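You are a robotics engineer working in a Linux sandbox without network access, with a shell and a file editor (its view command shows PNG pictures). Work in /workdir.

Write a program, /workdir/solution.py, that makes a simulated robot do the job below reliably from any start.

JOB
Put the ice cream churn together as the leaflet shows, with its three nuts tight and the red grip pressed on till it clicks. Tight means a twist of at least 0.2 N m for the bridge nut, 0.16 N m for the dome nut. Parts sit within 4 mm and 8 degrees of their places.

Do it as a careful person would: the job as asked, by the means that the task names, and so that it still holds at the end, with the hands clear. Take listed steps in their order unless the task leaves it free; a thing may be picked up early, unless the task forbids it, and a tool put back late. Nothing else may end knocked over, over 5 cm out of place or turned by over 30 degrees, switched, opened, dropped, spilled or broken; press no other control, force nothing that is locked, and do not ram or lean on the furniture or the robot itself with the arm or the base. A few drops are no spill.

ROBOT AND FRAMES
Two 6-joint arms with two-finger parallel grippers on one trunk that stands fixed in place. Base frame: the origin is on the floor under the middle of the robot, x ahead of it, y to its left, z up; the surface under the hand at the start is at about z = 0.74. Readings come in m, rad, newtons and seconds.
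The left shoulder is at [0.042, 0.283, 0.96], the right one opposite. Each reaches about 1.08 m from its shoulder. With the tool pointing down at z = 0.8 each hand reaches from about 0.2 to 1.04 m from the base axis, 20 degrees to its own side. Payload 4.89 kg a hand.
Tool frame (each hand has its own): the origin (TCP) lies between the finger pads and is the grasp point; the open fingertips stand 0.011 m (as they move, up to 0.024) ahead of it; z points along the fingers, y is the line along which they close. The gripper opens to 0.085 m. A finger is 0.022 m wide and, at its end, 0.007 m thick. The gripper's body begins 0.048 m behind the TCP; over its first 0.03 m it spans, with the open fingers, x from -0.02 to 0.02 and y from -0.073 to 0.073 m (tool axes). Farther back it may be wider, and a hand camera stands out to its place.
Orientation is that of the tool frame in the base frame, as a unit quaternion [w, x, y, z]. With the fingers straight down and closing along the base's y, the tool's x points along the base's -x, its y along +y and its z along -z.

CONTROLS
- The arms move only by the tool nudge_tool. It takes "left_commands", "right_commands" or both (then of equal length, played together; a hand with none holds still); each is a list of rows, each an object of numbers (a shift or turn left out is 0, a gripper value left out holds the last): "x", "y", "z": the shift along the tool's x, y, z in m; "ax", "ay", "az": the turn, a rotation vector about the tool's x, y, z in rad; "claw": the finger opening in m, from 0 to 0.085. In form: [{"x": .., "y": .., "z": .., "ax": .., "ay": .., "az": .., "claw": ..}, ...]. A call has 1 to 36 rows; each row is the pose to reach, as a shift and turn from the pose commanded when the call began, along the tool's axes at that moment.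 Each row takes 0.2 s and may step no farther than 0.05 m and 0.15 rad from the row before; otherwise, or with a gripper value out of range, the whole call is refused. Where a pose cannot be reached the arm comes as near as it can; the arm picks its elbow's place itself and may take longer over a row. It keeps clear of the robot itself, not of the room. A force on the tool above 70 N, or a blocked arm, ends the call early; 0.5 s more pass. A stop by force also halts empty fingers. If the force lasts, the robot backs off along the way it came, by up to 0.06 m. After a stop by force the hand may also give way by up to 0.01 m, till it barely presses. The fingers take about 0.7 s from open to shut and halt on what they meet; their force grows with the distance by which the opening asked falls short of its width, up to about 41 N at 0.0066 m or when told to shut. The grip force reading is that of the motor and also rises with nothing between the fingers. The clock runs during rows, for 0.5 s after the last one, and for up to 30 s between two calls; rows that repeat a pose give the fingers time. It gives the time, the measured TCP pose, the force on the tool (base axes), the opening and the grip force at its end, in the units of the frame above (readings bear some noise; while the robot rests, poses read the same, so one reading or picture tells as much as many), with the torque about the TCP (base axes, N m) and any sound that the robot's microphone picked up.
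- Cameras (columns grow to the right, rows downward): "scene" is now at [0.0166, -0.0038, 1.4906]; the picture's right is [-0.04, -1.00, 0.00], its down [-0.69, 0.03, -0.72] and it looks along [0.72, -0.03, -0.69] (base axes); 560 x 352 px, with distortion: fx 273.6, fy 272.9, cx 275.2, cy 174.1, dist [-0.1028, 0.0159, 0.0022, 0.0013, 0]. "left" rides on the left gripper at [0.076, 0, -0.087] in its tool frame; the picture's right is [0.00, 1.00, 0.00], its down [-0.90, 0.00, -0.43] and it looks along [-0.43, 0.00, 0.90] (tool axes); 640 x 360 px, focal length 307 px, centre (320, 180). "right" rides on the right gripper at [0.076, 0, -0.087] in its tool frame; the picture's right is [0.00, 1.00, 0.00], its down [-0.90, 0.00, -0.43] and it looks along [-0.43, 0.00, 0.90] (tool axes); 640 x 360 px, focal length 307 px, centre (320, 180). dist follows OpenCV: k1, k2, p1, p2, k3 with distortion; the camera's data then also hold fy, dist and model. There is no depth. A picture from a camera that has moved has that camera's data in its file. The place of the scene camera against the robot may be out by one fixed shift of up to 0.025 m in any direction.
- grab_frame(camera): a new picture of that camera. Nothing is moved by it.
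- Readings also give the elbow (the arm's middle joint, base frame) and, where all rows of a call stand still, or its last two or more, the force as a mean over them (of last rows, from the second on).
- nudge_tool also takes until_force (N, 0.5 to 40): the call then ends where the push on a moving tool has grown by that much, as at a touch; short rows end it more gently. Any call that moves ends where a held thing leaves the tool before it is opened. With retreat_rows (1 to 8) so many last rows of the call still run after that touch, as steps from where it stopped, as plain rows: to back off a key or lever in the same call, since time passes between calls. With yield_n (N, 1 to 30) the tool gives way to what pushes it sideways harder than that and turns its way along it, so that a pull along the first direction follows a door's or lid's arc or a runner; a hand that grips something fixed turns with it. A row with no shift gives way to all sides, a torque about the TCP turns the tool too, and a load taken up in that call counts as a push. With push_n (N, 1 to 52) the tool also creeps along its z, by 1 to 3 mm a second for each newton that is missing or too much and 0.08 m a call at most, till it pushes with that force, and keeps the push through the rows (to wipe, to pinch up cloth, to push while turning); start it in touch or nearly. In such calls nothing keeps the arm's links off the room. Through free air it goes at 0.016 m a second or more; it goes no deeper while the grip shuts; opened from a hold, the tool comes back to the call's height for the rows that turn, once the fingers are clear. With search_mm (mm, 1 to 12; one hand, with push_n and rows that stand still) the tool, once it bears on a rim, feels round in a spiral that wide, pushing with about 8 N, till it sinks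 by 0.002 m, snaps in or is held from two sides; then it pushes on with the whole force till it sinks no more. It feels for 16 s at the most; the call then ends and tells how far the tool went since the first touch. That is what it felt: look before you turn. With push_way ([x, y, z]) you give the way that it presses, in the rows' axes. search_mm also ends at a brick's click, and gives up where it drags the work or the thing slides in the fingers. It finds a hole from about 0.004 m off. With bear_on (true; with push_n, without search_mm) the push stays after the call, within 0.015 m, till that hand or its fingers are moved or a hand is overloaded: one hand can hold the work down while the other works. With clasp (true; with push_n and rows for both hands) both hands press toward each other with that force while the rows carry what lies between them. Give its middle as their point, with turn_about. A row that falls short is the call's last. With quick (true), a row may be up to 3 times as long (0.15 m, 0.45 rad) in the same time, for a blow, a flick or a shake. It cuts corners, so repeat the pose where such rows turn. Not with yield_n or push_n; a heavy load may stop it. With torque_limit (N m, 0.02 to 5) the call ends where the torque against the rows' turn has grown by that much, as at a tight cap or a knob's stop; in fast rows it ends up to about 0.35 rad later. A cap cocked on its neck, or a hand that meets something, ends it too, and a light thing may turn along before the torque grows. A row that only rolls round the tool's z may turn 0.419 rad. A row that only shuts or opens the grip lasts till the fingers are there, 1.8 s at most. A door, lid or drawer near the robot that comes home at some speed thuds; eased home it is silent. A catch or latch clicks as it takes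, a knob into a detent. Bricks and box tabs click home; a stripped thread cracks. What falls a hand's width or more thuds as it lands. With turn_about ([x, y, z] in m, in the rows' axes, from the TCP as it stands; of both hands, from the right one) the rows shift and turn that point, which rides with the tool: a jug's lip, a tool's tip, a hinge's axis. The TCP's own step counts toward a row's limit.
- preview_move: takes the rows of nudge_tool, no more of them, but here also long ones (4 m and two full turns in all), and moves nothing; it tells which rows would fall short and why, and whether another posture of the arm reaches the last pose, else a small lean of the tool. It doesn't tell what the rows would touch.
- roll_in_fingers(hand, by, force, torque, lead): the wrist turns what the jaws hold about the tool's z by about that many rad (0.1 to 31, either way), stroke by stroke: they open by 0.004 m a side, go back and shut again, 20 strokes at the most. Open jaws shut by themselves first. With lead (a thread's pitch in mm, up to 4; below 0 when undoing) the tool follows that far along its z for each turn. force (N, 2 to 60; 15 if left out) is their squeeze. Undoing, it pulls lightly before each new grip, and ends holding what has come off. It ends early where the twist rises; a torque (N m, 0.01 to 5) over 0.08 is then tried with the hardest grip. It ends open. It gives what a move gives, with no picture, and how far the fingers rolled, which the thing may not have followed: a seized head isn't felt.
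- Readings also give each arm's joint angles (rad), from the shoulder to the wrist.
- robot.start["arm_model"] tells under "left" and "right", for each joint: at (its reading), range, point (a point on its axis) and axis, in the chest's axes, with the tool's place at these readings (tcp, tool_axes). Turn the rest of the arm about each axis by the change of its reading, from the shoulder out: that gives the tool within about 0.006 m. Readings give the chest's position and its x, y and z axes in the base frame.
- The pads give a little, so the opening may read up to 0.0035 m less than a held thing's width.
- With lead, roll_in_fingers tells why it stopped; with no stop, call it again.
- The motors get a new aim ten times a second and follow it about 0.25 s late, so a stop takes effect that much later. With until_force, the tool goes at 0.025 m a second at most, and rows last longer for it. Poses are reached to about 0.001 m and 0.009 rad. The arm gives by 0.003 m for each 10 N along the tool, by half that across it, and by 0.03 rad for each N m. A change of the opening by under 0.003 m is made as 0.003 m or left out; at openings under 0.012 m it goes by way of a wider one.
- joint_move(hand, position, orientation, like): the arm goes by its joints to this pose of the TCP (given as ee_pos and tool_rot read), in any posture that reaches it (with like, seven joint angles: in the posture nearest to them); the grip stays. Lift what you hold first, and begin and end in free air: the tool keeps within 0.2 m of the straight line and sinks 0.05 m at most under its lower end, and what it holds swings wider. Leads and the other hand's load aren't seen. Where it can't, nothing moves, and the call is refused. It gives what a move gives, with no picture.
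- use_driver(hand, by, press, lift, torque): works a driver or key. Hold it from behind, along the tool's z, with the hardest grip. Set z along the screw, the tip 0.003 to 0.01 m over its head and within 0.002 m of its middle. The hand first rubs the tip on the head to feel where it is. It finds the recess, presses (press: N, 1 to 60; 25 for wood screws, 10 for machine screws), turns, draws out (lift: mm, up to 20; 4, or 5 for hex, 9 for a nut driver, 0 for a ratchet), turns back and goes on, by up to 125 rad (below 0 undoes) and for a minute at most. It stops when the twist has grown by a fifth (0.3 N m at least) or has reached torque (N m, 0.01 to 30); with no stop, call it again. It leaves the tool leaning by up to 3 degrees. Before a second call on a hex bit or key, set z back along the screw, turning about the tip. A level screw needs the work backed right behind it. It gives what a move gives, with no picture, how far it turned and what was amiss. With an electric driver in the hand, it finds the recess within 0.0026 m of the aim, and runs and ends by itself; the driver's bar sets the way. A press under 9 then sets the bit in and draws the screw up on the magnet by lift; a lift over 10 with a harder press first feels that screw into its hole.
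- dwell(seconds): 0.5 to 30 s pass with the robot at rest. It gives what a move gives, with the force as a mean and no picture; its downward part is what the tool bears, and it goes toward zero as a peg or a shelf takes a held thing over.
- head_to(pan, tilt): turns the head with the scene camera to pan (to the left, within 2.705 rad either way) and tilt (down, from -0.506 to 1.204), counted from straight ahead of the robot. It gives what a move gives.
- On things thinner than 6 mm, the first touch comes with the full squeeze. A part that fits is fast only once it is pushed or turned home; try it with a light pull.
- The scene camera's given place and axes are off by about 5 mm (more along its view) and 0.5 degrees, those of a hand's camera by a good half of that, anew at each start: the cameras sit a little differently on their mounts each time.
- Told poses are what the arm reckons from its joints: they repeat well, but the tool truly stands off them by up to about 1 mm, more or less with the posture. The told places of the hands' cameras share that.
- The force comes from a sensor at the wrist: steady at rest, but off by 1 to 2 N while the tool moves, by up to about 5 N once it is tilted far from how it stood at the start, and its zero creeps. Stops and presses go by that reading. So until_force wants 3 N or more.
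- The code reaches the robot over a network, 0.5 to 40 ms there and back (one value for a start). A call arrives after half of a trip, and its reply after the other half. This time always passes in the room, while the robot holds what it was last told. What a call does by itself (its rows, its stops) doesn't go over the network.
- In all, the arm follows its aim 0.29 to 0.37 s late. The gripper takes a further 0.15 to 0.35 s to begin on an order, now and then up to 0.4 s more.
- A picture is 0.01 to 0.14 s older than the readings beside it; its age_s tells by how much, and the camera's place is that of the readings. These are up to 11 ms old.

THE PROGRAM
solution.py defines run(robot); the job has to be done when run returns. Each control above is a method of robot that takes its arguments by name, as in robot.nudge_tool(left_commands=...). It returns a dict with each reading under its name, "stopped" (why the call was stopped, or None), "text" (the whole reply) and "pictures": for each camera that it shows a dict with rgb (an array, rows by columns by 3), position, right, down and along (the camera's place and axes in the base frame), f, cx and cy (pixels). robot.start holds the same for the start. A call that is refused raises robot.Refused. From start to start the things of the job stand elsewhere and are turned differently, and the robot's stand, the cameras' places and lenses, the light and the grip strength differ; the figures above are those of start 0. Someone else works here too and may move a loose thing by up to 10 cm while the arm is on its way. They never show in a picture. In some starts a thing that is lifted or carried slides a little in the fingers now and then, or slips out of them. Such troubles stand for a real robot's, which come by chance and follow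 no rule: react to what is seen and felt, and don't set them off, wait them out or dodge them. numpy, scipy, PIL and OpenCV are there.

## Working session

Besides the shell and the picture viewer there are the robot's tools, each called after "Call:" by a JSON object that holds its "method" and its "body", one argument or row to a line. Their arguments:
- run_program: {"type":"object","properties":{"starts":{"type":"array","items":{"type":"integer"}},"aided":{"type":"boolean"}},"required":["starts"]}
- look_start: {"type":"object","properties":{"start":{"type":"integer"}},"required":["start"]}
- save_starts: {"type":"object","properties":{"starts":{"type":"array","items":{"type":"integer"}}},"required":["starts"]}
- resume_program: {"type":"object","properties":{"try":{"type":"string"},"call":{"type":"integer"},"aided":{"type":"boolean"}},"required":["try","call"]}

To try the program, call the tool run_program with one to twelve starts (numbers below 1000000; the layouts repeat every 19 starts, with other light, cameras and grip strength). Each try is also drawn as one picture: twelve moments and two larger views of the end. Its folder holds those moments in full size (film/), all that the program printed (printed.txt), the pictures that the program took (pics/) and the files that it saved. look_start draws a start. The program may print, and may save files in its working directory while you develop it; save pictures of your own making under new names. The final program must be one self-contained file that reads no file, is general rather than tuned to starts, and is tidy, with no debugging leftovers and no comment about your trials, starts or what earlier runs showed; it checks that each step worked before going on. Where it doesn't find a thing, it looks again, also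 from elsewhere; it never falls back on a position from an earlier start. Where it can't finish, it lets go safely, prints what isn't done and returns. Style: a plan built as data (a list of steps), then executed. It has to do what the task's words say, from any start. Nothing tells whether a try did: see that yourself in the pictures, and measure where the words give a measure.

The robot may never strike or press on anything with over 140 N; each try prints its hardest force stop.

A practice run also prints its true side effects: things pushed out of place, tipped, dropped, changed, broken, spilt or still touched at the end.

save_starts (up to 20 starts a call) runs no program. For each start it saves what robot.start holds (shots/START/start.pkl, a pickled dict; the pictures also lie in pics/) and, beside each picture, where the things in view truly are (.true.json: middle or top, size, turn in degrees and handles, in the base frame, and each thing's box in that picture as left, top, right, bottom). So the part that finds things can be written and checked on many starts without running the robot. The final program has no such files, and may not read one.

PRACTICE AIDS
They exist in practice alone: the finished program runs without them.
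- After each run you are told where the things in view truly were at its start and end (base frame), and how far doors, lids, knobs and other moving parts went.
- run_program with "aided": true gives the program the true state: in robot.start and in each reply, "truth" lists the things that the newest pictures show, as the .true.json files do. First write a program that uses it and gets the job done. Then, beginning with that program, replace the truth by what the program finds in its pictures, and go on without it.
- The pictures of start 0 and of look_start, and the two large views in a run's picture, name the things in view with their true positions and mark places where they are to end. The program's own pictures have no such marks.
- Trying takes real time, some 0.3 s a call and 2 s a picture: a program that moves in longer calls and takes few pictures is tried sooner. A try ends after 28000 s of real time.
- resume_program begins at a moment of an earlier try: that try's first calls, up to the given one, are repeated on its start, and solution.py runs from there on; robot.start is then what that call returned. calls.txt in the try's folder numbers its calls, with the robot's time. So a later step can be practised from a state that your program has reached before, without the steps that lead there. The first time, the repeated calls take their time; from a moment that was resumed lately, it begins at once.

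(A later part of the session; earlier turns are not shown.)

```bash
cd /workdir; cat src/80_grasp.py src/82_tub.py src/85_work.py
```

```text
# ----------------------------------------------------------------------------- choosing a grasp

DOWN = frame(0, -Z, -X)
APPROACH, LIFT, FINGER_ROOM = 0.045, 0.03, 1.2 * MM


@dataclass(frozen=True)
class Grasp:
    at: np.ndarray
    width: float
    cost: float


def pinches(point, width, depths, most_lean, axes=(np.eye(4),), cost=0.0):
    """Grasps that shut on a point of a part (mm) along the y of the given axes. They lean about that line by up to so
    many degrees, and the fingertips reach past the point by one of the depths, of which the first is the best."""
    found = []
    for base in axes:
        for slant in np.radians(np.arange(-most_lean, most_lean + 1, 15)):
            for roll in (0, np.pi):
                at = pose(np.multiply(point, MM)) @ base @ turn(Y, slant) @ DOWN @ turn(Z, roll)
                found += [Grasp(at @ shift(z=depth * MM - tip_ahead(width * MM)), width * MM, cost + 0.7 * rank)
                          for rank, depth in enumerate(depths)]
    return found


def spins(*degrees):
    return lying(*degrees, about=Z)


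def by_the_ends(length, depths):
    return pinches((0, 0, length / 2), length, depths, 0, lying(90), 1.5)


# Grasps with which a part can be fitted, and those that are only good for moving it.
GRASPS = {
    "can": pinches((0, 40.2, 92), 3.4, (12, 7), 60),
    "pack": pinches((0, 0, 84), 44, (9, 4, 0), 90, spins(90)),
    "dasher": (pinches((0, 0, 146), 10, (14, 9), 90, spins(0, 22.5, 45, 67.5))
               + pinches((0, 0, 122), 10, (12, 6), 90, spins(0, 22.5, 45, 67.5), 1.5)),
    "ring": pinches((0, 41.6, 10.5), 10.4, (8, 5, 3, 1), 45),
    "lid": pinches((0, 0, 18), 27.6, (6, 4, 1), 45),
    "bridge": pinches((0, 0, 5), 33.7, (8, 5, 3), 45),
    "nut": pinches((0, 0, 12.4), 27.2, (7, 4.5, 2), 90),
    "bush": pinches((0, 0, 14), 25.4, (4.5, 2, 0), 90),
    "spacer": pinches((0, 0, 6), 21, (4, 1.5, -1), 90),
    "crank": pinches((-2, 0, 6), 25, (4, 1.5, -1), 45),
    "dome": pinches((0, 0, 6), 23, (4, 1.5, -1), 90),
    "grip": pinches((0, 0, 27), 23.4, (10, 5, 2), 90),
}
SIDE_GRASPS = {
    "pack": (pinches((0, 0, 82), 17.6, (10, 4), 90) + pinches((0, 0, 47), 17.6, (10,), 45, lying(90, about=Y), 0.5)
             + pinches((0, 0, 47), 44, (6, 3), 45, [spins(90)[0] @ turn(Y, np.pi / 2)], 0.5)
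             + pinches((0, 0, 47), 46, (1, -2), 45, [spins(90)[0] @ turn(Y, np.pi / 2) @ R for R in lying(12, -12)], 3)),
    "crank": (pinches((-CRANK_THROW, 0, 25), 6.4, (9, 5), 45, spins(0, 30, 60, 90, 120, 150), 0.5)
              + pinches((-25, 0, 5.8), 11.6, (6, 3), 45, lying(90, -90), 0.5)
              + pinches((-2, 0, 6), 25, (4, 1.5), 45, lying(180), 0.5)),
    "grip": by_the_ends(39.6, (6, 3)), "nut": by_the_ends(17.8, (5, 2)), "bush": by_the_ends(20, (5, 2)),
    "spacer": by_the_ends(10.8, (6, 3)), "dome": by_the_ends(19.8, (6, 3)),
}
# How many turns about its axis leave a part as it was, and the parts that are also the same upside down.
TURNS = {"tub": 1, "pack": 2, "bridge": 2, "dasher": 4, "crank": 1}
ROUND_TURNS, REVERSIBLE = 24, ("pack", "bridge", "spacer")


def likenesses(kind):
    """The moves, in a part's own axes, after which it is as it was."""
    count = TURNS.get(kind, ROUND_TURNS)
    turns = [turn(Z, 2 * np.pi * k / count) for k in range(count)]
    flip = about(SHAPES[kind].centre, turn(X, np.pi))
    return np.array(turns + [flip @ T for T in turns if kind in REVERSIBLE])


def alike(kind, A, B):
    """Whether a part lies much the same at two poses."""
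    middle = pose(SHAPES[kind].centre)
    return any(np.less(apart(A @ likeness @ middle, B @ middle), (0.04, 0.3)).all() for likeness in likenesses(kind))


def squared_up(kind, T):
    """The same pose of a part, right way up if it is reversible, and with its y axis level if it is round."""
    if kind in REVERSIBLE and lean(T) > np.pi / 2:
        T = T @ likenesses(kind)[-1]
    if kind not in TURNS and 0.1 < lean(T) < 3:
        T = frame(T[:3, 3], T[:3, 2], Z)
    return T


def strain(side, tools):
    """How awkward tool poses are for an arm: stretched, across the body, wrist bent far or tool far from upright."""
    q = joints_for(side, tools)
    cost = (2.5 * ramp(q[..., 2], 1.0, 0.3) + 25 * np.maximum(0, q[..., 0] - 0.6) + 0.2 * np.abs(q[..., 5])
            + 2 * ramp(np.abs(q[..., 4] - np.pi / 2), 0.8, 1.3) + 1.2 * np.arccos(np.clip(-tools[..., 2, 2], -1, 1)) ** 2
            + np.abs(tools[..., 2, 1]))
    usable = (q[..., 2] > 0.4) & (np.abs(q[..., 5]) < 2.85) & (q[..., 0] < 0.85) & (np.abs(tools[..., 2, 1]) < 0.75)
    return np.where(usable, cost, np.inf)


def lifted(tools, height):
    tools = np.array(tools)
    tools[..., 2, 3] += height
    return tools


@dataclass(frozen=True)
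class Move:
    """A way to carry a part: the hand, the grasp and its spare width, and the part's poses at both ends."""
    hand: Hand
    grasp: Grasp
    spare: float
    start: np.ndarray
    goal: np.ndarray


def room_to_grip(hand, tool, width, spare, rise, skip):
    """Whether open fingers can go in or out along the tool, and shut fingers up or down."""
    along = [tool @ shift(z=-back) for back in (0, 0.008, 0.02, APPROACH)]
    upward = [lifted(tool, height) for height in np.linspace(0, rise, 2 + int(rise / 0.02))]
    return (hand.room(along, width + spare, loaded=False) > FINGER_ROOM
            and hand.room(upward, width, skip, loaded=False) > FINGER_ROOM)


def first_free(hand, thing, poses, costs, grasp, rise, spares):
    """The cheapest of a part's poses at which a grasp has room, and the spare width to open by; else None."""
    rows = np.argsort(costs)[:np.isfinite(costs).sum()]
    if not len(rows):
        return None
    balls = gripper_balls(round(grasp.width / MM))
    rooms = hand.world.room(np.array([placed(poses[i] @ grasp.at, balls) for i in rows]), [thing], 0.005)
    for spare in spares:
        for i in rows[rooms > FINGER_ROOM][:6]:
            with thing.as_if_at(poses[i]):
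                if room_to_grip(hand, poses[i] @ grasp.at, grasp.width, spare, rise, [thing]):
                    return poses[i], spare
    return None


def plan_move(hands, thing, goals, rise, grasps):
    """The handiest way to take a part from where it lies to one of the goals, coming down from `rise` over it."""
    starts = thing.T @ likenesses(thing.kind)
    options = []
    for hand in hands:
        for grasp in grasps:
            taking, putting = starts @ grasp.at, goals @ grasp.at
            pick = strain(hand.side, taking) + 0.5 * strain(hand.side, lifted(taking, LIFT))
            put = strain(hand.side, putting) + 0.5 * strain(hand.side, lifted(putting, rise))
            options.append((grasp.cost + pick.min() + put.min(initial=np.inf), hand, grasp, pick, put))
    for cost, hand, grasp, pick, put in sorted(options, key=first):
        if np.isinf(cost):
            break
        start = first_free(hand, thing, starts, pick, grasp, LIFT, (0.016, 0.008))
        goal = start and first_free(hand, thing, goals, put, grasp, rise, (0.007,))
        if goal:
            return Move(hand, grasp, start[1], start[0], goal[0])
    return None


# ----------------------------------------------------------------------------- where the tub should stand

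TUB_RADIUS = 0.092


def work_strain(T):
    """How awkward the work on a tub is for the two arms."""
    points = carry(T, [(0, 0, 0.25), (POST_SPAN * MM, 0, 0.22), (-POST_SPAN * MM, 0, 0.22)])
    tools = np.array([moved(DOWN, point) for point in points])
    costs = sorted(min(strain(side, tools).max(), 4.0) for side in SIDE)
    return costs[0] + 0.5 * costs[1]


def tub_place(world, tub):
    """The place within handy reach to which the tub can be slid without meeting a board or the table's edge."""
    spots = grid_over(world.table, np.arange(0.12, 0.4, 0.01), np.arange(-0.15, 0.151, 0.01)).reshape(-1, 3)
    ways = np.linspace(tub.T[:3, 3], spots, 12)
    for board in world.all("board"):
        gaps = board.shape.distance(carry(inverse(board.T), ways.reshape(-1, 3)), 0.2).reshape(len(ways), -1)
        ways = ways[:, gaps.min(0) >= np.minimum(gaps[0], TUB_RADIUS + 0.008)]
    places = [pose(spot, tub.T[:3, :3]) for spot in ways[-1]]
    return min([tub.T] + places, key=lambda T: work_strain(T) + (0 if T is tub.T else 0.25 + 1.5 * apart(T, tub.T)[0]))


def towing_grasps(tub, way):
    """Grasps on the tub's wall or posts at the side that leads as it slides the given way."""
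    lead = np.arctan2(*(way @ tub.T[:3, :3])[1::-1])
    grasps = []
    for off in np.radians((0, 10, -10, 20, -20)):
        grasps += pinches(level(lead + off) * 86 + 72 * Z, 11, (12,), 30, [turn(Z, lead + off - np.pi / 2)], 4 * abs(off))
    for post in (0, np.pi):
        off = abs(wrap(lead - post))
        if off < 0.7:
            grasps += pinches(level(post) * POST_SPAN + 128 * Z, 23.2, (12,), 30, spins(0, 90), 4 * off)
    return grasps


# ----------------------------------------------------------------------------- handling the parts

TOUCH, SQUEEZE = 5.0, 0.009


def grip(thing, move, shots):
    """Go over a thing, look once more, go down and shut the fingers on it."""
    hand, grasp = move.hand, move.grasp
    likeness = inverse(thing.T) @ move.start
    hand.travel(move.start @ grasp.at @ shift(z=-APPROACH), grasp.width + move.spare)
    shot = hand.snap()
    prior = stiffness(0.002, 0.001 if thing.kind == "tub" else 0.01)
    T, matches = fit(thing.shape, thing.T, shots + [shot], prior, hand.world.solids([thing]), (3, 1.5))
    score = agreement([match for match in matches if match.shot is shot], T)
    log("pregrasp", thing.kind, round(score, 2), step_between(thing.T, T) * 1e3)
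    if score < 0.6 * SURE[thing.kind]:
        thing.lost = True
        raise Trouble(f"the {thing.kind} is no longer where it was")
    thing.T = T @ likeness
    tool = thing.T @ grasp.at
    stopped = hand.line(tool @ shift(z=-0.015), 0.006, until_force=TOUCH) or hand.line(tool, 0.003, until_force=TOUCH)
    if not stopped:
        hand.set_fingers(grasp.width - SQUEEZE)
    log("gripped", stopped, round(hand.opening * 1e3, 1), round(grasp.width * 1e3, 1), step_between(tool, hand.tool) * 1e3, hand.force)
    if stopped or not max(0.5 * MM, grasp.width - 6 * MM) < hand.opening < grasp.width + 4.5 * MM:
        let_go(hand, grasp.width + move.spare)
        raise Trouble(f"the fingers missed the {thing.kind}")
    hold = inverse(hand.tool) @ thing.T
    hand.load, hand.held_width = thing, min(hand.opening, grasp.width)
    hand.hold = moved(hold, Y * (inverse(grasp.at)[1, 3] - hold[1, 3]))


def way_up(hand):
    """Poses straight up, till the hand and its load are clear of all that they stand in or over."""
    tools = (lifted(hand.aim, rise) for rise in np.arange(LIFT, 0.14, 0.01))
    clear = next((tool for tool in tools if hand.room(tool) > 4 * MM), hand.raised(hand.aim, hand.aim[2, 3] + LIFT))
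    return straight(hand.aim, clear, 0.006)


def take(thing, move, shots):
    grip(thing, move, shots)
    move.hand.go(way_up(move.hand))


def let_go(hand, opening):
    hand.load = None
    hand.set_fingers(opening)
    back = next((back for back in (APPROACH, 0.03, 0.015) if reachable(hand.side, hand.aim @ shift(z=-back))), 0)
    hand.line(hand.aim @ shift(z=-back), 0.01)


def check_hold(hand, shots, gain=0.0):
    """Fit how a part sits in the fingers, allowing for its having slid or swung between them. The new fit is taken if
    it is so many times as good as the old."""
    riding = [copy.copy(shot) for shot in shots]
    for shot in riding:
        shot.screens = [(shape, inverse(shot.tool) @ T) for shape, T in hand.world.solids([hand.load])]
        shot.tool = np.eye(4)
    shape, pads = hand.load.shape, np.array([0, 0, 0.015])
    lever = np.eye(6)
    lever[:3, 3:] = np.cross(np.eye(3), hand.hold[:3, 3] - pads)
    prior = lever.T @ stiffness((0.003, 0.0007, 0.003), (0.04, 0.1, 0.04)) @ lever
    matches, guesses = matches_for(shape, hand.hold, riding, 1.5, strictness=0.3), [hand.hold]
    for scale in (1, 2, 4):
        slips = hand.random.normal(size=(1500, 6)) * (1.5 * MM * scale, 0.5 * MM, 1.5 * MM * scale, 0.04, 0.05 * scale, 0.03)
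        poses = np.array([nudged(pose(pads), slip) for slip in slips]) @ pose(-pads) @ hand.hold
        guesses += list(poses[np.argsort(-sum((match.scan(poses, 1.5) for match in matches), np.zeros(len(poses))))[:3]])
    fits = [fit(shape, guess, riding, prior, (), (4, 2, 1.5), hand.hold) for guess in guesses]
    scores = [agreement(found, T) for T, found in fits]
    scores[0] *= 1.06
    score, hold = max(scores), fits[int(np.argmax(scores))][0]
    log("hold", hand.load.kind, round(score, 2), step_between(hand.hold, hold) * 1e3, "first", round(scores[0], 2), "old", round(agreement(matches, hand.hold), 2))
    if score > max(0.5 * SURE[hand.load.kind], gain * agreement(matches, hand.hold)):
        hand.hold = hold
        hand.load.T = hand.tool @ hold


def set_down(hand, goal):
    hand.travel(lifted(goal @ inverse(hand.hold), LIFT))
    check_hold(hand, [hand.snap()])
    tool = goal @ inverse(hand.hold)
    stopped = hand.line(lifted(tool, 0.007), 0.005, until_force=TOUCH) or hand.line(lifted(tool, -0.004), 0.001, until_force=3)
    log("set down", stopped, step_between(tool, hand.tool) * 1e3, hand.force)
    let_go(hand, hand.opening + 0.012)


def resting_places(world, thing, lane=()):
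    """Poses in which a thing rests squarely at free spots, in batches: the most upright and the handiest first."""
    for R, _, _ in RESTS[thing.kind][thing.kind == "dasher":]:
        if abs(wrap(lean(R), np.pi / 2)) < 0.1:
            rests = [set_on(thing.shape, turn(Z, yaw) @ R, (0, 0, 0)) for yaw in np.arange(12) * np.pi / 6]
            spots = world.free_spots(thing, np.hypot(*carry(rests[0], thing.shape.skin)[:, :2].T).max(), lane)
            turns = likenesses(thing.kind) if lean(R) > 0.1 else np.eye(4)[None]
            for batch in filter(None, (spots[:3], spots[3:])):
                yield np.concatenate([moved(T, spot) @ turns for spot in batch for T in rests])


def put_back(hand):
    """Set what a hand holds down on the table."""
    grasp = Grasp(inverse(hand.hold), hand.opening, 0.0)
    for goals in resting_places(hand.world, hand.load):
        costs = strain(hand.side, goals @ grasp.at) + strain(hand.side, lifted(goals @ grasp.at, LIFT))
        found = first_free(hand, hand.load, goals, costs, grasp, LIFT, (0.012,))
        if found:
            return set_down(hand, found[0])
    raise Trouble(f"there is no place to put the {hand.load.kind}")


def plan_aside(hands, thing, is_good, lane=()):
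    """A move to a free and handy place, as nearly upright as one grasp can make a thing, at a pose that is good."""
    for goals in resting_places(hands[0].world, thing, lane):
        for _ in range(10):
            move = plan_move(hands, thing, goals, LIFT, GRASPS[thing.kind] + SIDE_GRASPS.get(thing.kind, []))
            if not move:
                break
            if is_good(move.goal):
                return move
            goals = np.array([T for T in goals if not alike(thing.kind, T, move.goal)]).reshape(-1, 4, 4)
    return None


def put_aside(thing, move, shots):
    log("aside", thing.kind, round(np.degrees(lean(move.goal))), move.goal[:3, 3])
    take(thing, move, shots)
    set_down(move.hand, move.goal)


def clear_away(eyes, thing, lane, is_good=lambda T: True):
    shots = eyes.locate(thing)
    thing.margin = 0
    move = plan_aside(eyes.hands, thing, is_good, [lane])
    if move:
        put_aside(thing, move, shots)
    return bool(move)


def recover(hands):
    """After trouble: the hands rise clear of the work, and put down what they hold."""
    for hand in hands:
        if hand.load:
            hand.set_fingers(hand.held_width - SQUEEZE)
        if hand.room(hand.aim) < TRAVEL_ROOM:
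            hand.play(way_up(hand), until_force=12)
        if hand.load:
            put_back(hand)
```

```bash
cd /workdir; cat src/86_crank.py src/87_steps.py
```

```text
# ----------------------------------------------------------------------------- steadying and swinging the crank

FORKS = pinches((-CRANK_THROW, 0, 26), 6.4, (7,), 90, spins(0, 20, -20, 40, -40))
FORK_OPEN, FORK_SLACK = 0.024, 0.0095


def plan_fork(hands, crank, swing=0.0, keep_off=None):
    """The handiest hand, and its poses with the fingers either side of the crank's pin as that swings by an angle."""
    arc = np.array([crank.T @ turn(Z, angle) for angle in np.linspace(0, swing, 1 + int(np.ceil(abs(swing) / 0.06)))])
    options = [(strain(hand.side, arc @ fork.at).max() + strain(hand.side, arc @ fork.at @ shift(z=-APPROACH)).max(), hand, arc @ fork.at)
               for hand in hands for fork in FORKS]
    for cost, hand, tools in sorted(options, key=first):
        if np.isinf(cost):
            break
        if keep_off is None or gap_between(hand.balls(tools[0], joints_for(hand.side, tools[0]), FORK_OPEN), keep_off) > ARM_GAP:
            way = [tools[0] @ shift(z=-APPROACH), *tools, tools[-1] @ shift(z=-APPROACH)]
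            if min(hand.room(with_halves(way), FORK_OPEN, [crank]), hand.room(tools[0], FORK_OPEN)) > FINGER_ROOM:
                return hand, tools
    return None


@contextlib.contextmanager
def pin_forked(hand, tool):
    """Keep the crank's pin between a hand's fingers, loosely enough for the crank to settle."""
    hand.travel(tool @ shift(z=-APPROACH), FORK_OPEN)
    try:
        stopped = hand.line(tool, 0.004, until_force=TOUCH) or hand.set_fingers(0.0)
        log("forked", stopped, hand.opening, hand.force)
        if stopped or not 0.002 < hand.opening < FORK_SLACK:
            raise Trouble("the fingers missed the crank's pin")
        hand.set_fingers(FORK_SLACK)
        hand.steadying = True
        yield
    finally:
        hand.steadying = False
        let_go(hand, FORK_OPEN)


def swing_crank(eyes, crank, angle):
    plan = plan_fork(eyes.hands, crank, angle)
    if not plan:
        raise Trouble("no hand can swing the crank")
    hand, tools = plan
    with pin_forked(hand, tools[0]):
        hand.play([*tools, tools[-1]], until_force=12)
        crank.T = crank.T @ turn(Z, angle)
    eyes.measure_crank()


def plan_steadying(crank, screwers):
    """For one of the hands' ways to screw on the shaft, how the other hand steadies the crank and how far that has to
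    be swung first."""
    for swing in np.radians(sorted(range(-150, 181, 30), key=abs)):
        for hand, tool in screwers:
            joints = joints_for(hand.side, tool)
            swept = np.vstack([hand.balls(tool @ turn(Z, k * np.pi / 8), joints, 0.036) for k in range(16)])
            with crank.as_if_at(crank.T @ turn(Z, swing)):
                plan = plan_fork([hand.other], crank, keep_off=swept)
            if plan and (not swing or plan_fork([hand, hand.other], crank, swing)):
                return swing, hand, tool, plan[1][0]
    raise Trouble("no hand can steady the crank")


# ----------------------------------------------------------------------------- the kinds of step

HOVER, SEATED, PECKS = 0.014, 0.002, 10


@dataclass(frozen=True)
class FindThings:
    name: str

    def do(self, eyes):
        eyes.survey()


@dataclass(frozen=True)
class DrawTub:
    """Slide the tub to within handy reach, then measure it and the cameras from close by."""
    name: str

    def do(self, eyes):
        world, tub = eyes.world, eyes.world.all("tub")[0]
        goal = tub_place(world, tub)
        if apart(goal, tub.T)[0] > 0.02:
            lane = np.vstack([carry(T, tub.shape.skin) for T in straight(tub.T, goal, 0.01)])
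            for thing in world.loose():
                if gap_from_above(thing.skin, lane) < 0.01 and not clear_away(eyes, thing, lane):
                    raise Trouble(f"the {thing.kind} is in the tub's way")
            self.tow(eyes, tub, goal)
        eyes.measure_tub()

    def tow(self, eyes, tub, goal):
        shots = eyes.locate(tub)
        tub.margin = 0
        goal = pose(goal[:3, 3], tub.T[:3, :3])
        move = plan_move(eyes.hands, tub, goal[None], 0.0, towing_grasps(tub, goal[:3, 3] - tub.T[:3, 3]))
        if not move:
            raise Trouble("no grasp on the tub is in reach")
        hand = move.hand
        grip(tub, move, shots)
        try:
            stopped = hand.line(moved(hand.aim, (goal[:3, 3] - tub.T[:3, 3]) * (1, 1, 0)), 0.008)
            log("towed", stopped, hand.force)
        finally:
            let_go(hand, move.grasp.width + 0.016)
        if stopped:
            raise Trouble(f"the tub does not slide: {stopped}")


class Hole:
    """Where a hole may be, given the spots that were tried: offsets along x, along y and round the part's rim."""

    def __init__(self, random, sight, keyed):
        """The hole is least surely placed along the camera's line of sight."""
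        errors = random.normal(size=(1500, 3)) * (1, 1, 0.7 * bool(keyed)) + random.normal(size=(1500, 1)) * sight * (1.5, 1.5, 0)
        self.spots = errors * random.choice((0.7, 1.2, 2.0), (1500, 1)) * MM
        self.odds = np.ones(len(self.spots))

    def chances(self, tried):
        return np.exp(-(cdist(np.reshape(tried, (-1, 3)), self.spots) / (1.0 * MM)) ** 3)

    def missed(self, spot):
        self.odds *= 1 - 0.9 * self.chances(spot)[0]

    def likeliest(self):
        return self.spots[(self.chances(self.spots) @ self.odds).argmax()]


def look_from_both_sides(hand, hover, point):
    """Two pictures of a place from either side of the hover pose, with the hand turned as it is there."""
    camera, shots = hover @ hand.mount, []
    for side in (1, -1):
        tools = [moved(hover, point - carry(camera, (side * aside, down, distance)))
                 for distance in np.arange(0.14, 0.36, 0.02) for aside in (0.055, 0.035) for down in (0.0, -0.03, 0.03)]
        tool = next((T for T in tools if np.isfinite(strain(hand.side, T)) and hand.room(T) > 0.012), None)
        if tool is not None:
            hand.travel(tool)
            shots.append(hand.snap())
    hand.travel(hover)
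    return shots if len(shots) == 2 else shots + [hand.snap()]


@dataclass(frozen=True)
class Fit:
    """Put a part at one of its places on a seat. On its way down it may catch at the given heights (mm) over that place.
    It comes to rest at `rest`, or up to `give` higher. One that must be turned right to go in is keyed at that radius."""
    name: str
    kind: str
    seat: str
    places: tuple
    catches: tuple
    rest: float = 0.0
    give: float = 0.0
    keyed: float = 0.0
    over_shaft: bool = False
    threaded: bool = False

    def do(self, eyes):
        thing, move = self.fetch(eyes)
        hand, seat = move.hand, eyes.world.all(self.seat)[0]
        within = inverse(seat.T) @ move.goal
        sight = unit(move.goal[:3, 3] - (move.goal @ move.grasp.at @ hand.mount)[:3, 3])
        holes = {catch: Hole(hand.random, sight, self.keyed) for catch in self.catches}
        eyes.world.sounds.clear()
        for _ in range(4):
            goal, mouth = self.line_up(eyes, hand, within)
            if self.lower(hand, goal, mouth, holes):
                break
            hand.go(straight(hand.aim, lifted(hand.aim, goal[2, 3] + self.catches[0] * MM + HOVER - thing.T[2, 3]), 0.006))
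        else:
            raise Trouble(f"the {self.kind} does not go into its place")
        let_go(hand, move.grasp.width + 0.007)
        middle = pose(thing.shape.centre)
        thing.home = seat.T @ min(self.places, key=lambda T: apart(T @ middle, within @ middle)[0])
        thing.fitted = eyes.sits(hand, thing, lifted(thing.home, self.rest * MM), self.give * MM)
        if not thing.fitted:
            raise Trouble(f"the {self.kind} does not sit in its place")

    def plan(self, hands, thing):
        world = hands[0].world
        seat, taken = world.all(self.seat)[0], [other.T for other in world.all(self.kind) if other.fitted]
        places = [seat.T @ place for place in self.places if all(apart(T, seat.T @ place)[0] > 0.02 for T in taken)]
        goals = np.concatenate([place @ likenesses(self.kind) for place in places])
        return plan_move(hands, thing, goals, self.catches[0] * MM + HOVER, GRASPS[self.kind])

    def plan_regrasp(self, hands, thing):
        """A move after which a part can be fitted, even if it ends a little off; else one that lays it down otherwise."""
        def fits_from(T):
            for off in (shift(0.01, 0.005) @ about(T[:3, 3], turn(Z, 0.05)), shift(0.003, -0.005) @ about(T[:3, 3], turn(Z, -0.05))):
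                with thing.as_if_at(off @ T):
                    if not self.plan(hands, thing):
                        return False
            return True

        return plan_aside(hands, thing, fits_from) or plan_aside(hands, thing, lambda T: not alike(self.kind, T, thing.T))

    def make_room(self, eyes, thing):
        """Clear away what keeps the hands from a part: the thing that alone does so, else the nearest."""
        def frees(other, T):
            with other.as_if_at(T):
                return bool(self.plan(eyes.hands, thing) or plan_aside(eyes.hands, thing, lambda T: True))

        others = sorted(((gap_from_above(other.skin, thing.skin), other) for other in eyes.world.loose() if other is not thing), key=first)
        return (any(frees(other, lifted(other.T, -1)) and clear_away(eyes, other, thing.skin, functools.partial(frees, other))
                    for gap, other in others if gap < 0.3)
                or any(clear_away(eyes, other, thing.skin) for gap, other in others if gap < 0.1))

    def fetch(self, eyes):
        """Take a part in a grasp with which it can be fitted. Where there is none, lay it down anew or make room."""
        hands = eyes.hands
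        loose = sorted(eyes.world.loose(self.kind) or [eyes.hunt(self.kind)], key=lambda t: (not t.lost, t.fetched, lean(t.T)))
        thing = next((thing for thing in loose if len(loose) == 1 or thing.lost or self.plan(hands, thing)), loose[0])
        thing.fetched += 1
        for _ in range(5):
            shots = eyes.locate(thing)
            thing.margin = 0
            if move := self.plan(hands, thing):
                log("move", move.hand.side, move.grasp.cost, [round(np.degrees(angle_between((T @ move.grasp.at)[:3, 2], -Z))) for T in (move.start, move.goal)])
                take(thing, move, shots)
                return thing, move
            if move := self.plan_regrasp(hands, thing):
                put_aside(thing, move, shots)
            elif not self.make_room(eyes, thing):
                break
        raise Trouble(f"no grasp on the {self.kind} was found")

    def line_up(self, eyes, hand, within):
        """Measure the held part and its seat. Returns the part's goal and the place where it first meets the work."""
        thing, seat = hand.load, eyes.world.all(self.seat)[0]
        goal, entry = seat.T @ within, self.catches[0] * MM
        shots = look_from_both_sides(hand, lifted(goal @ inverse(hand.hold), entry + HOVER), goal[:3, 3] + 0.8 * entry * Z)
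        check_hold(hand, shots)
        for shot in shots:
            shot.screens = [(thing.shape, shot.tool @ hand.hold)]
        eyes.remeasure(seat, shots, [thing])
        goal = seat.T @ within
        goal = frame(goal[:3, 3], goal[:3, 2] if self.seat == "crank" else Z * np.sign(goal[2, 2]), goal[:3, 0])
        mouth = goal[:3, 3]
        if self.over_shaft:
            dasher = eyes.world.all("dasher")[0]
            eyes.remeasure(dasher, shots, [thing])
            mouth = carry(dasher.T, (0, 0, SHAFT_TOP * MM))
        if hand.room([lifted(goal @ inverse(hand.hold), rise) for rise in (0, entry / 2, entry)], loaded=False) < -1.5 * MM:
            raise Trouble(f"the {self.kind} has slid too far in the fingers")
        return goal, mouth

    def heights(self, top):
        """The heights of a part on its way down, in short steps wherever it may meet something."""
        heights = [top]
        while heights[-1] > (self.rest - 4) * MM:
            near = any(-4 * MM < heights[-1] - catch * MM < 7 * MM for catch in (*self.catches, self.rest))
            heights.append(heights[-1] - (1.3 * MM if near else 5 * MM))
        return heights[1:]

    def lower(self, hand, goal, mouth, holes):
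        """Bring a held part down on its place. Where it catches, lift it a little and try close by. A nut sinks so little
        onto its thread that it first feels for the stud's top, off centre."""
        thing, entry, rim = hand.load, self.catches[0] * MM, (self.keyed or 1e9) * MM
        offset = 3.5 * MM * self.threaded * unit(hand.aim[:3, 1] * (1, 1, 0))
        top, highest = entry + 5 * MM, -np.inf

        def part_at(height, offset):
            toward_mouth = (mouth - goal[:3, 3]) * ramp(height, entry - 0.032, entry - 0.022)
            return nudged(goal, np.r_[toward_mouth[:2] + offset[:2], height, 0, 0, offset[2] / rim])

        def tool_at(height):
            return part_at(height, offset) @ inverse(hand.hold)

        hand.line(tool_at(entry + HOVER), 0.01)
        for peck in range(PECKS):
            hand.line(tool_at(top), 0.003, until_force=TOUCH)
            stopped = hand.play([tool_at(height) for height in self.heights(top)], until_force=TOUCH)
            log("peck", stopped, round((thing.T[2, 3] - goal[2, 3]) * 1e3, 1), step_between(part_at(thing.T[2, 3] - goal[2, 3], np.zeros(3)), thing.T) * 1e3, hand.force)
            check_hold(hand, [hand.snap()], gain=1.25)
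            height = thing.T[2, 3] - goal[2, 3]
            miss, highest = step_between(part_at(height, np.zeros(3)), thing.T), max(highest, height)
            sunk = not self.threaded or height < highest - 0.5 * (entry - self.rest * MM)
            if sunk and height < (self.rest + self.give) * MM + SEATED and np.linalg.norm(miss[3:5]) < 0.1:
                return True
            hole = holes[min(self.catches, key=lambda catch: abs(catch * MM - height))]
            hole.missed((*miss[:2], miss[5] * self.keyed * MM))
            offset = np.zeros(3) if self.threaded and not peck else hole.likeliest()
            top = max(height, highest * self.threaded) + 3 * MM
            hand.play([lifted(hand.aim, top - height)])
        return False


def straight_down_on(hands, thing, height, opening):
    """For each hand that has one, handiest first: a pose straight down with the fingertips at a height over a part."""
    tip = carry(thing.T, (0, 0, height))
    tools = np.array([moved(turn(Z, yaw) @ DOWN, tip + tip_ahead(opening) * Z) for yaw in np.arange(24) * np.pi / 12])
    options = [(cost, hand, tool) for hand in hands
               for cost, tool in zip(strain(hand.side, tools) + strain(hand.side, lifted(tools, APPROACH)), tools)]
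    found = {}
    for cost, hand, tool in sorted(options, key=first):
        if np.isfinite(cost) and hand not in found and hand.room([lifted(tool, up) for up in (0, 0.02, APPROACH)], opening, [thing]) > 0:
            found[hand] = tool
    if not found:
        raise Trouble(f"no hand gets straight down on the {thing.kind}")
    return list(found.items())


def next_to_fasten(world, kind):
    return next(thing for thing in world.all(kind) if thing.fitted and not thing.fast)


def is_home(eyes, hand, thing):
    """Whether a part that was being fastened is seen at its final place."""
    home = eyes.sits(hand, thing, thing.home)
    if thing.lost:
        thing.fitted = False
        raise Setback(f"the {thing.kind} has come off")
    return home


@dataclass(frozen=True)
class Tighten:
    """Screw a nut home with the given twist (N m). The fingertips come to a height (mm) over its foot. For a nut on the
    shaft, the other hand keeps the crank from turning along."""
    name: str
    kind: str
    twist: float
    height: float
    on_shaft: bool = False

    def do(self, eyes):
        thing, opening = next_to_fasten(eyes.world, self.kind), GRASPS[self.kind][0].width + 0.012
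        screwers = straight_down_on(eyes.hands, thing, self.height * MM, opening)
        (hand, tool), steadied = screwers[0], contextlib.nullcontext()
        if self.on_shaft:
            crank = eyes.measure_crank()
            swing, hand, tool, fork = plan_steadying(crank, screwers)
            log("steady", swing, hand.side, fork[:3, 2])
            if swing:
                swing_crank(eyes, crank, swing)
            steadied = pin_forked(hand.other, fork)
        with steadied:
            tight = self.screw(eyes, hand, tool, thing, opening)
        thing.fast = is_home(eyes, hand, thing) and tight
        if not thing.fast:
            raise Trouble(f"the {self.kind} did not come tight")

    def screw(self, eyes, hand, tool, thing, opening):
        hand.travel(lifted(tool, APPROACH), opening)
        before = thing.T
        if eyes.remeasure(thing, look_from_both_sides(hand, hand.aim, thing.centre)) < 0.8 * SURE[self.kind]:
            return False
        tool = moved(tool, (thing.T[:3, 3] - before[:3, 3]) * (1, 1, 0))
        hand.line(lifted(tool, 0.02), 0.006)
        try:
            if hand.line(tool, 0.003, until_force=TOUCH):
                raise Trouble(f"the fingers do not get round the {self.kind}")
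            for _ in range(5):
                reply = hand.robot.roll_in_fingers(hand=hand.side, by=14, force=30, torque=self.twist, lead=1.0)
                hand.take_reply(reply)
                log("rolled", extras(reply), step_between(tool, hand.tool) * 1e3, hand.force)
                if reply["stopped"]:
                    break
        finally:
            let_go(hand, opening)
        return "torque asked" in (reply["stopped"] or "")


@dataclass(frozen=True)
class SwingAcross:
    """Swing the crank till it stands square to the bridge."""
    name: str

    def do(self, eyes):
        crank, bridge = eyes.measure_crank(), eyes.world.all("bridge")[0]
        for _ in range(4):
            off = wrap(heading(bridge.T) + np.pi / 2 - heading(crank.T), np.pi)
            if abs(off) < 0.045:
                return
            swing_crank(eyes, crank, off + np.sign(off) * 0.025)
        raise Trouble("the crank does not stay across the bridge")


@dataclass(frozen=True)
class Press:
    """Press a part home with the shut fingers, with one force (N) after another, till it clicks."""
    name: str
    kind: str
    forces: tuple

    def do(self, eyes):
        thing = next_to_fasten(eyes.world, self.kind)
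        hand, tool = straight_down_on(eyes.hands, thing, thing.shape.points[:, 2].max(), 0.0)[0]

        def clicked():
            return any("snap" in sound or "click" in sound for sound in eyes.world.sounds)

        hand.travel(lifted(tool, APPROACH), 0.0)
        touched = hand.line(lifted(tool, 0.008), 0.006, until_force=TOUCH) or hand.line(lifted(tool, -0.012), 0.0013, until_force=TOUCH)
        log("touched", touched, step_between(tool, hand.tool) * 1e3)
        for force in self.forces:
            if touched and not clicked():
                hand.play([hand.aim] * 12, push_n=force)
                log("pressed", force, step_between(tool, hand.tool) * 1e3, hand.force, extras(hand.reply))
        hand.line(lifted(tool, APPROACH), 0.01)
        thing.fast = is_home(eyes, hand, thing) and clicked()
        if not thing.fast:
            raise Trouble(f"the {self.kind} did not click home")
```

```bash
cd /workdir; cat src/90_plan.py dev/harness.py dev/rec.py dev/mock.py dev/sv.py dev/offline.py
```

```text
# ----------------------------------------------------------------------------- the plan


def up(height, x=0.0):
    return shift(x * MM, 0, height * MM)


POCKETS = tuple(pocket_place(k, TUB_FLOOR) for k in range(4))
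STUDS = (up(149.8, POST_SPAN), up(149.8, -POST_SPAN))
ACROSS = (up(157) @ turn(Z, np.pi / 2), up(157) @ turn(Z, -np.pi / 2))
PLAN = [
    FindThings("find the parts"),
    DrawTub("draw the tub within reach"),
    Fit("put the can into the tub", "can", "tub", (up(TUB_FLOOR),), (73, 6)),
    *[Fit(f"put freezer pack {k} into a pocket", "pack", "tub", POCKETS, (100, 71, 26), keyed=22) for k in (1, 2, 3, 4)],
    Fit("put the dasher into the can", "dasher", "can", (up(4),), (96, 81, 9)),
    Fit("put the rim ring on the can", "ring", "can", (up(91),), (90, 9)),
    Fit("put the lid on the ring", "lid", "ring", (up(9),), (81, 71, 61, 3), over_shaft=True),
    Fit("put the bridge on the studs", "bridge", "tub", (up(POST_TOP),), (55, 35, 21), keyed=POST_SPAN),
    Fit("put a bridge nut on its stud", "nut", "tub", STUDS, (10.5,), rest=5.5, give=1.5, threaded=True),
    Tighten("tighten that bridge nut", "nut", twist=0.3, height=7.5),
    Fit("put the other bridge nut on its stud", "nut", "tub", STUDS, (10.5,), rest=5.5, give=1.5, threaded=True),
    Tighten("tighten the other bridge nut", "nut", twist=0.3, height=7.5),
    Fit("put the bush into the bridge", "bush", "bridge", (up(1.8),), (53, 44, 33, 8), over_shaft=True),
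    Fit("put the spacer on the shaft", "spacer", "dasher", (up(143.8),), (33, 24, 13)),
    Fit("put the crank on the shaft's square", "crank", "dasher", ACROSS, (20, 10), keyed=5),
    Fit("put the dome nut on the shaft", "dome", "dasher", (up(168.6),), (9,), rest=6.6, give=1, threaded=True),
    Tighten("tighten the dome nut", "dome", twist=0.24, height=2, on_shaft=True),
    SwingAcross("swing the crank across the bridge"),
    Fit("put the red grip on the crank's pin", "grip", "crank", (up(11.6, -CRANK_THROW),), (21.5,), rest=3, give=8),
    Press("press the red grip on till it clicks", "grip", forces=(18, 30, 42, 52)),
]
TRIES = 7


def set_up(robot):
    world = World()
    hands = [Hand(robot, side, world) for side in SIDE]
    hands[0].other, hands[1].other = hands[::-1]
    return Eyes(robot, world, hands)


def attempt(robot, action, *arguments):
    """Do something. Returns the trouble that there was, or None."""
    try:
        action(*arguments)
    except (Trouble, robot.Refused) as trouble:
        print(f"Trouble: {trouble}")
        log("TROUBLE", trouble)
        return trouble
    return None


def carry_out(robot, eyes, steps):
    """Work through the steps, trying each again after trouble. Returns those that are left undone."""
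    at, failures = 0, [0] * len(steps)
    while at < len(steps) and failures[at] < TRIES:
        log("STEP", steps[at])
        trouble = attempt(robot, steps[at].do, eyes)
        if trouble is None:
            at += 1
            continue
        failures[at] += 1
        at -= isinstance(trouble, Setback)
        if all(attempt(robot, recover, eyes.hands) for _ in range(3)):
            break
    return steps[at:]


def run(robot):
    eyes = set_up(robot)
    undone = carry_out(robot, eyes, PLAN)
    for hand in eyes.hands:
        attempt(robot, hand.park)
    if undone:
        print("Not done: " + "; ".join(step.name for step in undone) + ".")
    else:
        print("The churn is put together.")
import os, traceback
np.set_printoptions(precision=4,suppress=True,linewidth=200)
REC=WORK=None; T0=time.time()
def extras(r): return {k:v for k,v in r.items() if not k.startswith(('left','right','chest','head','stopped in')) and k not in('pictures','truth','text') and v is not None}
def log(*a):
    if a[0]=='STEP':
        i=[s is a[1] for s in PLAN].index(True)
        if not os.path.exists('state%d.pkl'%i): dump(WORK,'state%d.pkl'%i,i)
        REC.tag='%d %s'%(i,getattr(a[1],'kind','')); a=('== %d %s real %.0f sim %.0f'%(i,a[1].name,time.time()-T0,REC.last['t']),)
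    a=[np.round(x,1 if np.abs(x).max()>2 or len(x)==6 else 4) if isinstance(x,np.ndarray) else x.replace('the force on the tool changed by as much as was asked; the commanded pose now lies on the row\'s line, as far along as the tool got','F').replace(' hand)',')').replace('stopped in ','') if isinstance(x,str) else x for x in a]
    with open('log.txt','a') as f: print('[%d]'%(REC.n if REC else 0),*a,file=f)
    if a[0]=='TROUBLE' and not any(h.load for h in WORK.hands): dump(WORK,'trouble%d.pkl'%REC.n,int(REC.tag.split()[0]))
def dump(w,name,index):
    pickle.dump(dict(index=index,call=REC.n,table=w.world.table,things=[dict(t.__dict__) for t in w.world.things if t.kind!='unseen'],mounts=[h.mount for h in w.hands],replies=[{k:v for k,v in h.reply.items() if k not in('pictures','truth')} for h in w.hands],aims=[h.aim for h in w.hands]),open(name,'wb'))
def restore(w,f):
    d=pickle.load(open(f,'rb')); w.world.table=d['table']; REC.n=d['call']
    for s in d['things']:
        t=Thing(s['kind'],s['T']); t.__dict__.update(s); w.world.things.append(t)
    for h,m,a in zip(w.hands,d['mounts'],d['aims']): h.mount=m; h.aim=a
    return d['index']
def run(robot):
    global REC,WORK
    REC=robot=Rec(robot); i0=0
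    if RESUME: robot.start=dict(robot.start,pictures=pickle.load(open(os.path.dirname(RESUME)+'/start.pkl','rb'))['pictures'])
    pickle.dump(robot.start,open('start.pkl','wb'))
    w=WORK=set_up(robot)
    if RESUME: i0=restore(w,RESUME)
    try:
        undone=carry_out(robot,w,PLAN[i0:STOP])
        if not any(h.load for h in w.hands): dump(w,'end.pkl',len(PLAN[:STOP])-len(undone))
        if not STOP:
            for h in w.hands: attempt(robot,h.park)
        print('FAILED at '+undone[0].name if undone else 'done',round(time.time()-T0))
    except Exception: log(traceback.format_exc()); print(robot.tag,traceback.format_exc()[-200:])
    finally: log({k:(v[0],round(v[1])) for k,v in robot.times.items()},'cpu',round(time.process_time()))
import pickle, time
class Rec:
    """dev wrapper: records pictures"""
    def __init__(s,robot):
        s.r=robot; s.start=robot.start; s.Refused=robot.Refused; s.shots=[]; s.last=robot.start; s.tag=''; s.truth={}; s.n=0; s.note=None; s.times={}
        s.see(robot.start)
    def see(s,r):
        s.now=r.get('truth') or []
        for t in s.now:
            if t['name'] not in('freezer pack','bridge nut'): s.truth[t['name']]=t
    def __getattr__(s,name):
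        f=getattr(s.r,name)
        def call(**kw):
            t=time.time(); r=f(**kw); c=s.times.setdefault(name,[0,0]); c[0]+=1; c[1]+=time.time()-t; s.n+=(name!='preview_move')
            if name=='grab_frame':
                p=dict(r['pictures'][kw['camera']]); s.see(r)
                p.update(hand=kw['camera'],tag=s.tag,truth=r.get('truth'),call=s.n,note=s.note,state={k:v for k,v in s.last.items() if k not in('pictures','truth','text')})
                pickle.dump(p,open('shots.seq','ab'))
            elif name!='preview_move':
                s.last=r
                odd=[l for l in r['text'].split('\n') if l.strip() and not l.startswith(('left_','right_','chest','head','t:','fingers rolled','strokes','stopped')) and 'changed by as much as was asked' not in l and 'joints allow' not in l]
                if odd: log('TEXT',name,' | '.join(odd)[:400],list(extras(r)))
            return r
        return call
NAMES={'churn tub':'tub','cream can':'can','freezer pack':'pack','churn dasher':'dasher','rim ring':'ring','churn lid':'lid','churn bridge':'bridge','brass bush':'bush','short spacer':'spacer','churn crank':'crank','bridge nut':'nut','dome nut':'dome','crank grip':'grip'}
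def read_shots(run):
    import os
    d=run if '/' in run else '/workdir/runs/'+run
    if os.path.exists(d+'/shots.pkl'): return pickle.load(open(d+'/shots.pkl','rb'))
    out=[]
    with open(d+'/shots.seq','rb') as f:
        while f.peek(1): out.append(pickle.load(f))
    return out
# kinematic stand-in for dry runs
import pickle,json,numpy as np
def make(ns,start):
    g=type('g',(),ns)
    class Refused(Exception): pass
    class Mock:
        def __init__(s):
            s.Refused=Refused
            s.start=pickle.load(open(f'/workdir/shots/{start}/start.pkl','rb'))
            s.start['truth']=json.load(open(f'/workdir/shots/{start}/pics/000_scene.true.json'))['things']
            s.T={h:g.read_pose(s.start,h) for h in g.SIDE}; s.w={h:0.085 for h in g.SIDE}; s.rows=0; s.calls=0; s.pics=0
        def reply(s):
            r={'stopped':None,'text':'','t':0}
            for h in g.SIDE:
                q=g.Rotation.from_matrix(s.T[h][:3,:3]).as_quat(); j=g.joints_for(h,s.T[h])
                r.update({h+'_ee_pos':s.T[h][:3,3].tolist(),h+'_tool_rot':[q[3],*q[:3]],h+'_grip_width':s.w[h],h+'_force':[0,0,0],h+'_wrist_torque':[0,0,0],h+'_grasp_force':0,h+'_joint angles':np.insert(j,2,0).tolist()})
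            return r
        def nudge_tool(s,left_commands=None,right_commands=None,**kw):
            s.calls+=1
            for h,rows in (('left',left_commands),('right',right_commands)):
                if not rows: continue
                assert 1<=len(rows)<=36
                T0=s.T[h]; prev=T0
                for r in rows:
                    T=T0@g.pose([r.get(k,0) for k in 'xyz'],g.turn([r.get(k,0) for k in('ax','ay','az')])[:3,:3])
                    d,a=g.apart(prev,T); assert d<=0.05 and a<=0.15,(d,a)
                    if not g.reachable(h,T): print('MOCK: unreachable row',h,T[:3,3])
                    prev=T; s.w[h]=r.get('claw',s.w[h]); s.rows+=1
                s.T[h]=prev
            return s.reply()
        def grab_frame(s,camera):
            s.pics+=1
            C=s.T[camera]@g.NOMINAL_MOUNT
            return {'truth':s.start['truth'],'pictures':{camera:dict(rgb=np.zeros((360,640,3),np.uint8),position=C[:3,3],right=C[:3,0],down=C[:3,1],along=C[:3,2],f=307.4,cx=320,cy=180)}}
    return Mock()
if __name__=='__main__':
    import runpy,sys,os
    ns=runpy.run_path('/workdir/solution.py'); os.chdir('/tmp')
    for st in sys.argv[1:]:
        m=make(ns,int(st)); ns['run'](m); print('start',st,'calls',m.calls,'rows',m.rows,'pics',m.pics)
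exec(open('/workdir/dev/ev.py').read())
RUNS=['008_start%d'%i for i in range(19,29)]+['014_start%d'%i for i in (29,30,31,32,33)]
def survey_of(run):
    P=pickle.load(open(f'/workdir/runs/{run}/start.pkl','rb'))
    class R: start=P
    w=set_up(R); H={h.side:h for h in w.hands}
    S=[Shot(p,H[p['hand']],p['state'][p['hand']+'_grip_width']) for p in read_shots(run) if run.startswith('008') or p['tag'].split()[0]=='0']
    return w,S[:9],Shot(P['pictures']['scene'])
def cached(run):
    w,S,sc=survey_of(run); d=pickle.load(open(f'/tmp/sv_{run}.pkl','rb')); w.world.table=d['table']
    w.world.things=[Thing(k,T) for k,T in d['things']]
    for h,m in zip(w.hands,d['mounts']): h.mount=m
    return w,S,d['truth']
if __name__=='__main__' and sys.argv[1:2]==['go']:
  for run in sys.argv[2:] or RUNS:
    t=time.time(); w,S,sc=survey_of(run); L=[]
    log=lambda *a: L.append('%s %.2f'%a[1:3])
    miss=w.take_stock(S,sc); tr=first_truth(run)
    print(run,round(time.time()-t),'missing',miss,errors(w.world.things,tr),len(tr),' '.join(L[-9:]),flush=True)
    pickle.dump(dict(table=w.world.table,things=[(t.kind,t.T) for t in w.world.things],mounts=[h.mount for h in w.hands],truth=tr),open(f'/tmp/sv_{run}.pkl','wb'))
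exec(open('/workdir/dev/dims.py').read())
def world_of(st):
    H,S,poses,P=survey_data(st); f=f'/tmp/w{st}.pkl'
    if not os.path.exists(f):
        sc=Shot(P['pictures']['scene']); T0,_=find_table(S+[sc]); V=PlanView(S,T0@shift(-.03,-.63),.72,1.26); found=[]
        for kind in ['tub','board','board','leaflet','bridge','lid','ring','pack','pack','pack','pack','can','dasher','crank','grip','bush','dome','spacer','nut','nut']:
            o=[(SHAPES[k],T) for k,T in found]
            a,T=sighting(kind,PlanView(S+[sc],T0@shift(.42,-.5),.4,1.0) if kind=='leaflet' else V,o,[(SHAPES[k],T) for k,T in found if k!='board' or kind=='board'])
            tt=[Tt for k,Tt,_ in poses if k==kind and np.linalg.norm(carry(Tt,SHAPES[k].centre)-carry(T,SHAPES[k].centre))<.015]
            if lean(T)<.06: T=pose(T[:3,3])@turn(Z,heading(T))
            found.append((kind,T))
        pickle.dump((T0,found),open(f,'wb'))
    W=World(); W.table,found=pickle.load(open(f,'rb'))
    for k,T in found:
        if k not in('board','tub','leaflet'):
            lo=lowest(k,T); T=moved(T,Z*(min((TABLE,BOARD,.756),key=lambda z:abs(z-lo))-lo))
        W.things.append(Thing(k,squared_up(k,T),0 if k=='board' else .003))
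        if k=='board':
            B=T@turn(Z,np.pi*(abs(heading(inverse(W.table)@T))>1.57)); W.things.append(Thing('racks' if (inverse(W.table)@T)[1,3]>0 else 'holders',B,.001))
    class R: start=P
    hands=[Hand(R,h,W) for h in SIDE]
    return W,hands

def why(hand,tool,w):
    q=joints_for(hand.side,tool); W=hand.world
    b=hand.balls(tool,q,w); r=W.room(b[:,None]); i=r.argmin(); ng=len(gripper_balls(round(w/MM)))
    who=[t.kind for t in W.things if W.room(b[i][None,None],[t])[0]>r[i]+1e-6]
    return '%.0fmm %s %s'%(r[i]*1e3,'grip%s'%np.round(carry(inverse(tool),b[i,:3])*1e3) if i<ng else 'arm%d'%(i-ng),who or 'room%s'%b[i,:3])
def skewed(G,deg):
    return [Grasp(g.at@about((0,0,tip_ahead(g.width)),turn(X,np.radians(d)))@shift(z=-back),g.width,g.cost) for g in G for d in (deg,-deg) for back in (g.width/2*np.sin(np.radians(deg)),)]
def any_pick(hands,th,G):
    starts=th.T@likenesses(th.kind); opts=[]
    for h in hands:
        for g in G:
            c=strain(h.side,starts@g.at)+.5*strain(h.side,lifted(starts@g.at,LIFT)); opts.append((g.cost+c.min(),h,g,c))
    opts=[o for o in sorted(opts,key=first) if np.isfinite(o[0])]
    for _,h,g,c in opts:
        r=first_free(h,th,starts,c,g,LIFT,(.016,.008))
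        if r: return 'ok %s lean %.0f cost %.1f'%(h.side,np.degrees(angle_between((r[0]@g.at)[:3,2],-Z)),g.cost)
    if not opts: return 'unreachable'
    return 'blocked: '+' | '.join(why(h,starts[c.argmin()]@g.at,g.width+.008) for _,h,g,c in opts[:3])
def log(*a): pass
def extras(r): return {}
def worker_at(run,index):
    d=pickle.load(open(f'/workdir/runs/{run}/'+(f'state{index}' if isinstance(index,int) else index)+'.pkl','rb'))
    class R: start=dict(d['replies'][1],**{k:v for k,v in d['replies'][0].items() if k.startswith('left')})
    w=set_up(R); w.world.table=d['table']
    for s in d['things']:
        if not isinstance(s,dict): s=dict(zip(('kind','T','margin','fitted'),s))
        t=Thing(s['kind'],s['T']); t.__dict__.update(s); w.world.things.append(t)
    for h,m,r in zip(w.hands,d['mounts'],d['replies']): h.mount=m; h.reply=r; h.aim=h.tool
    return w
```

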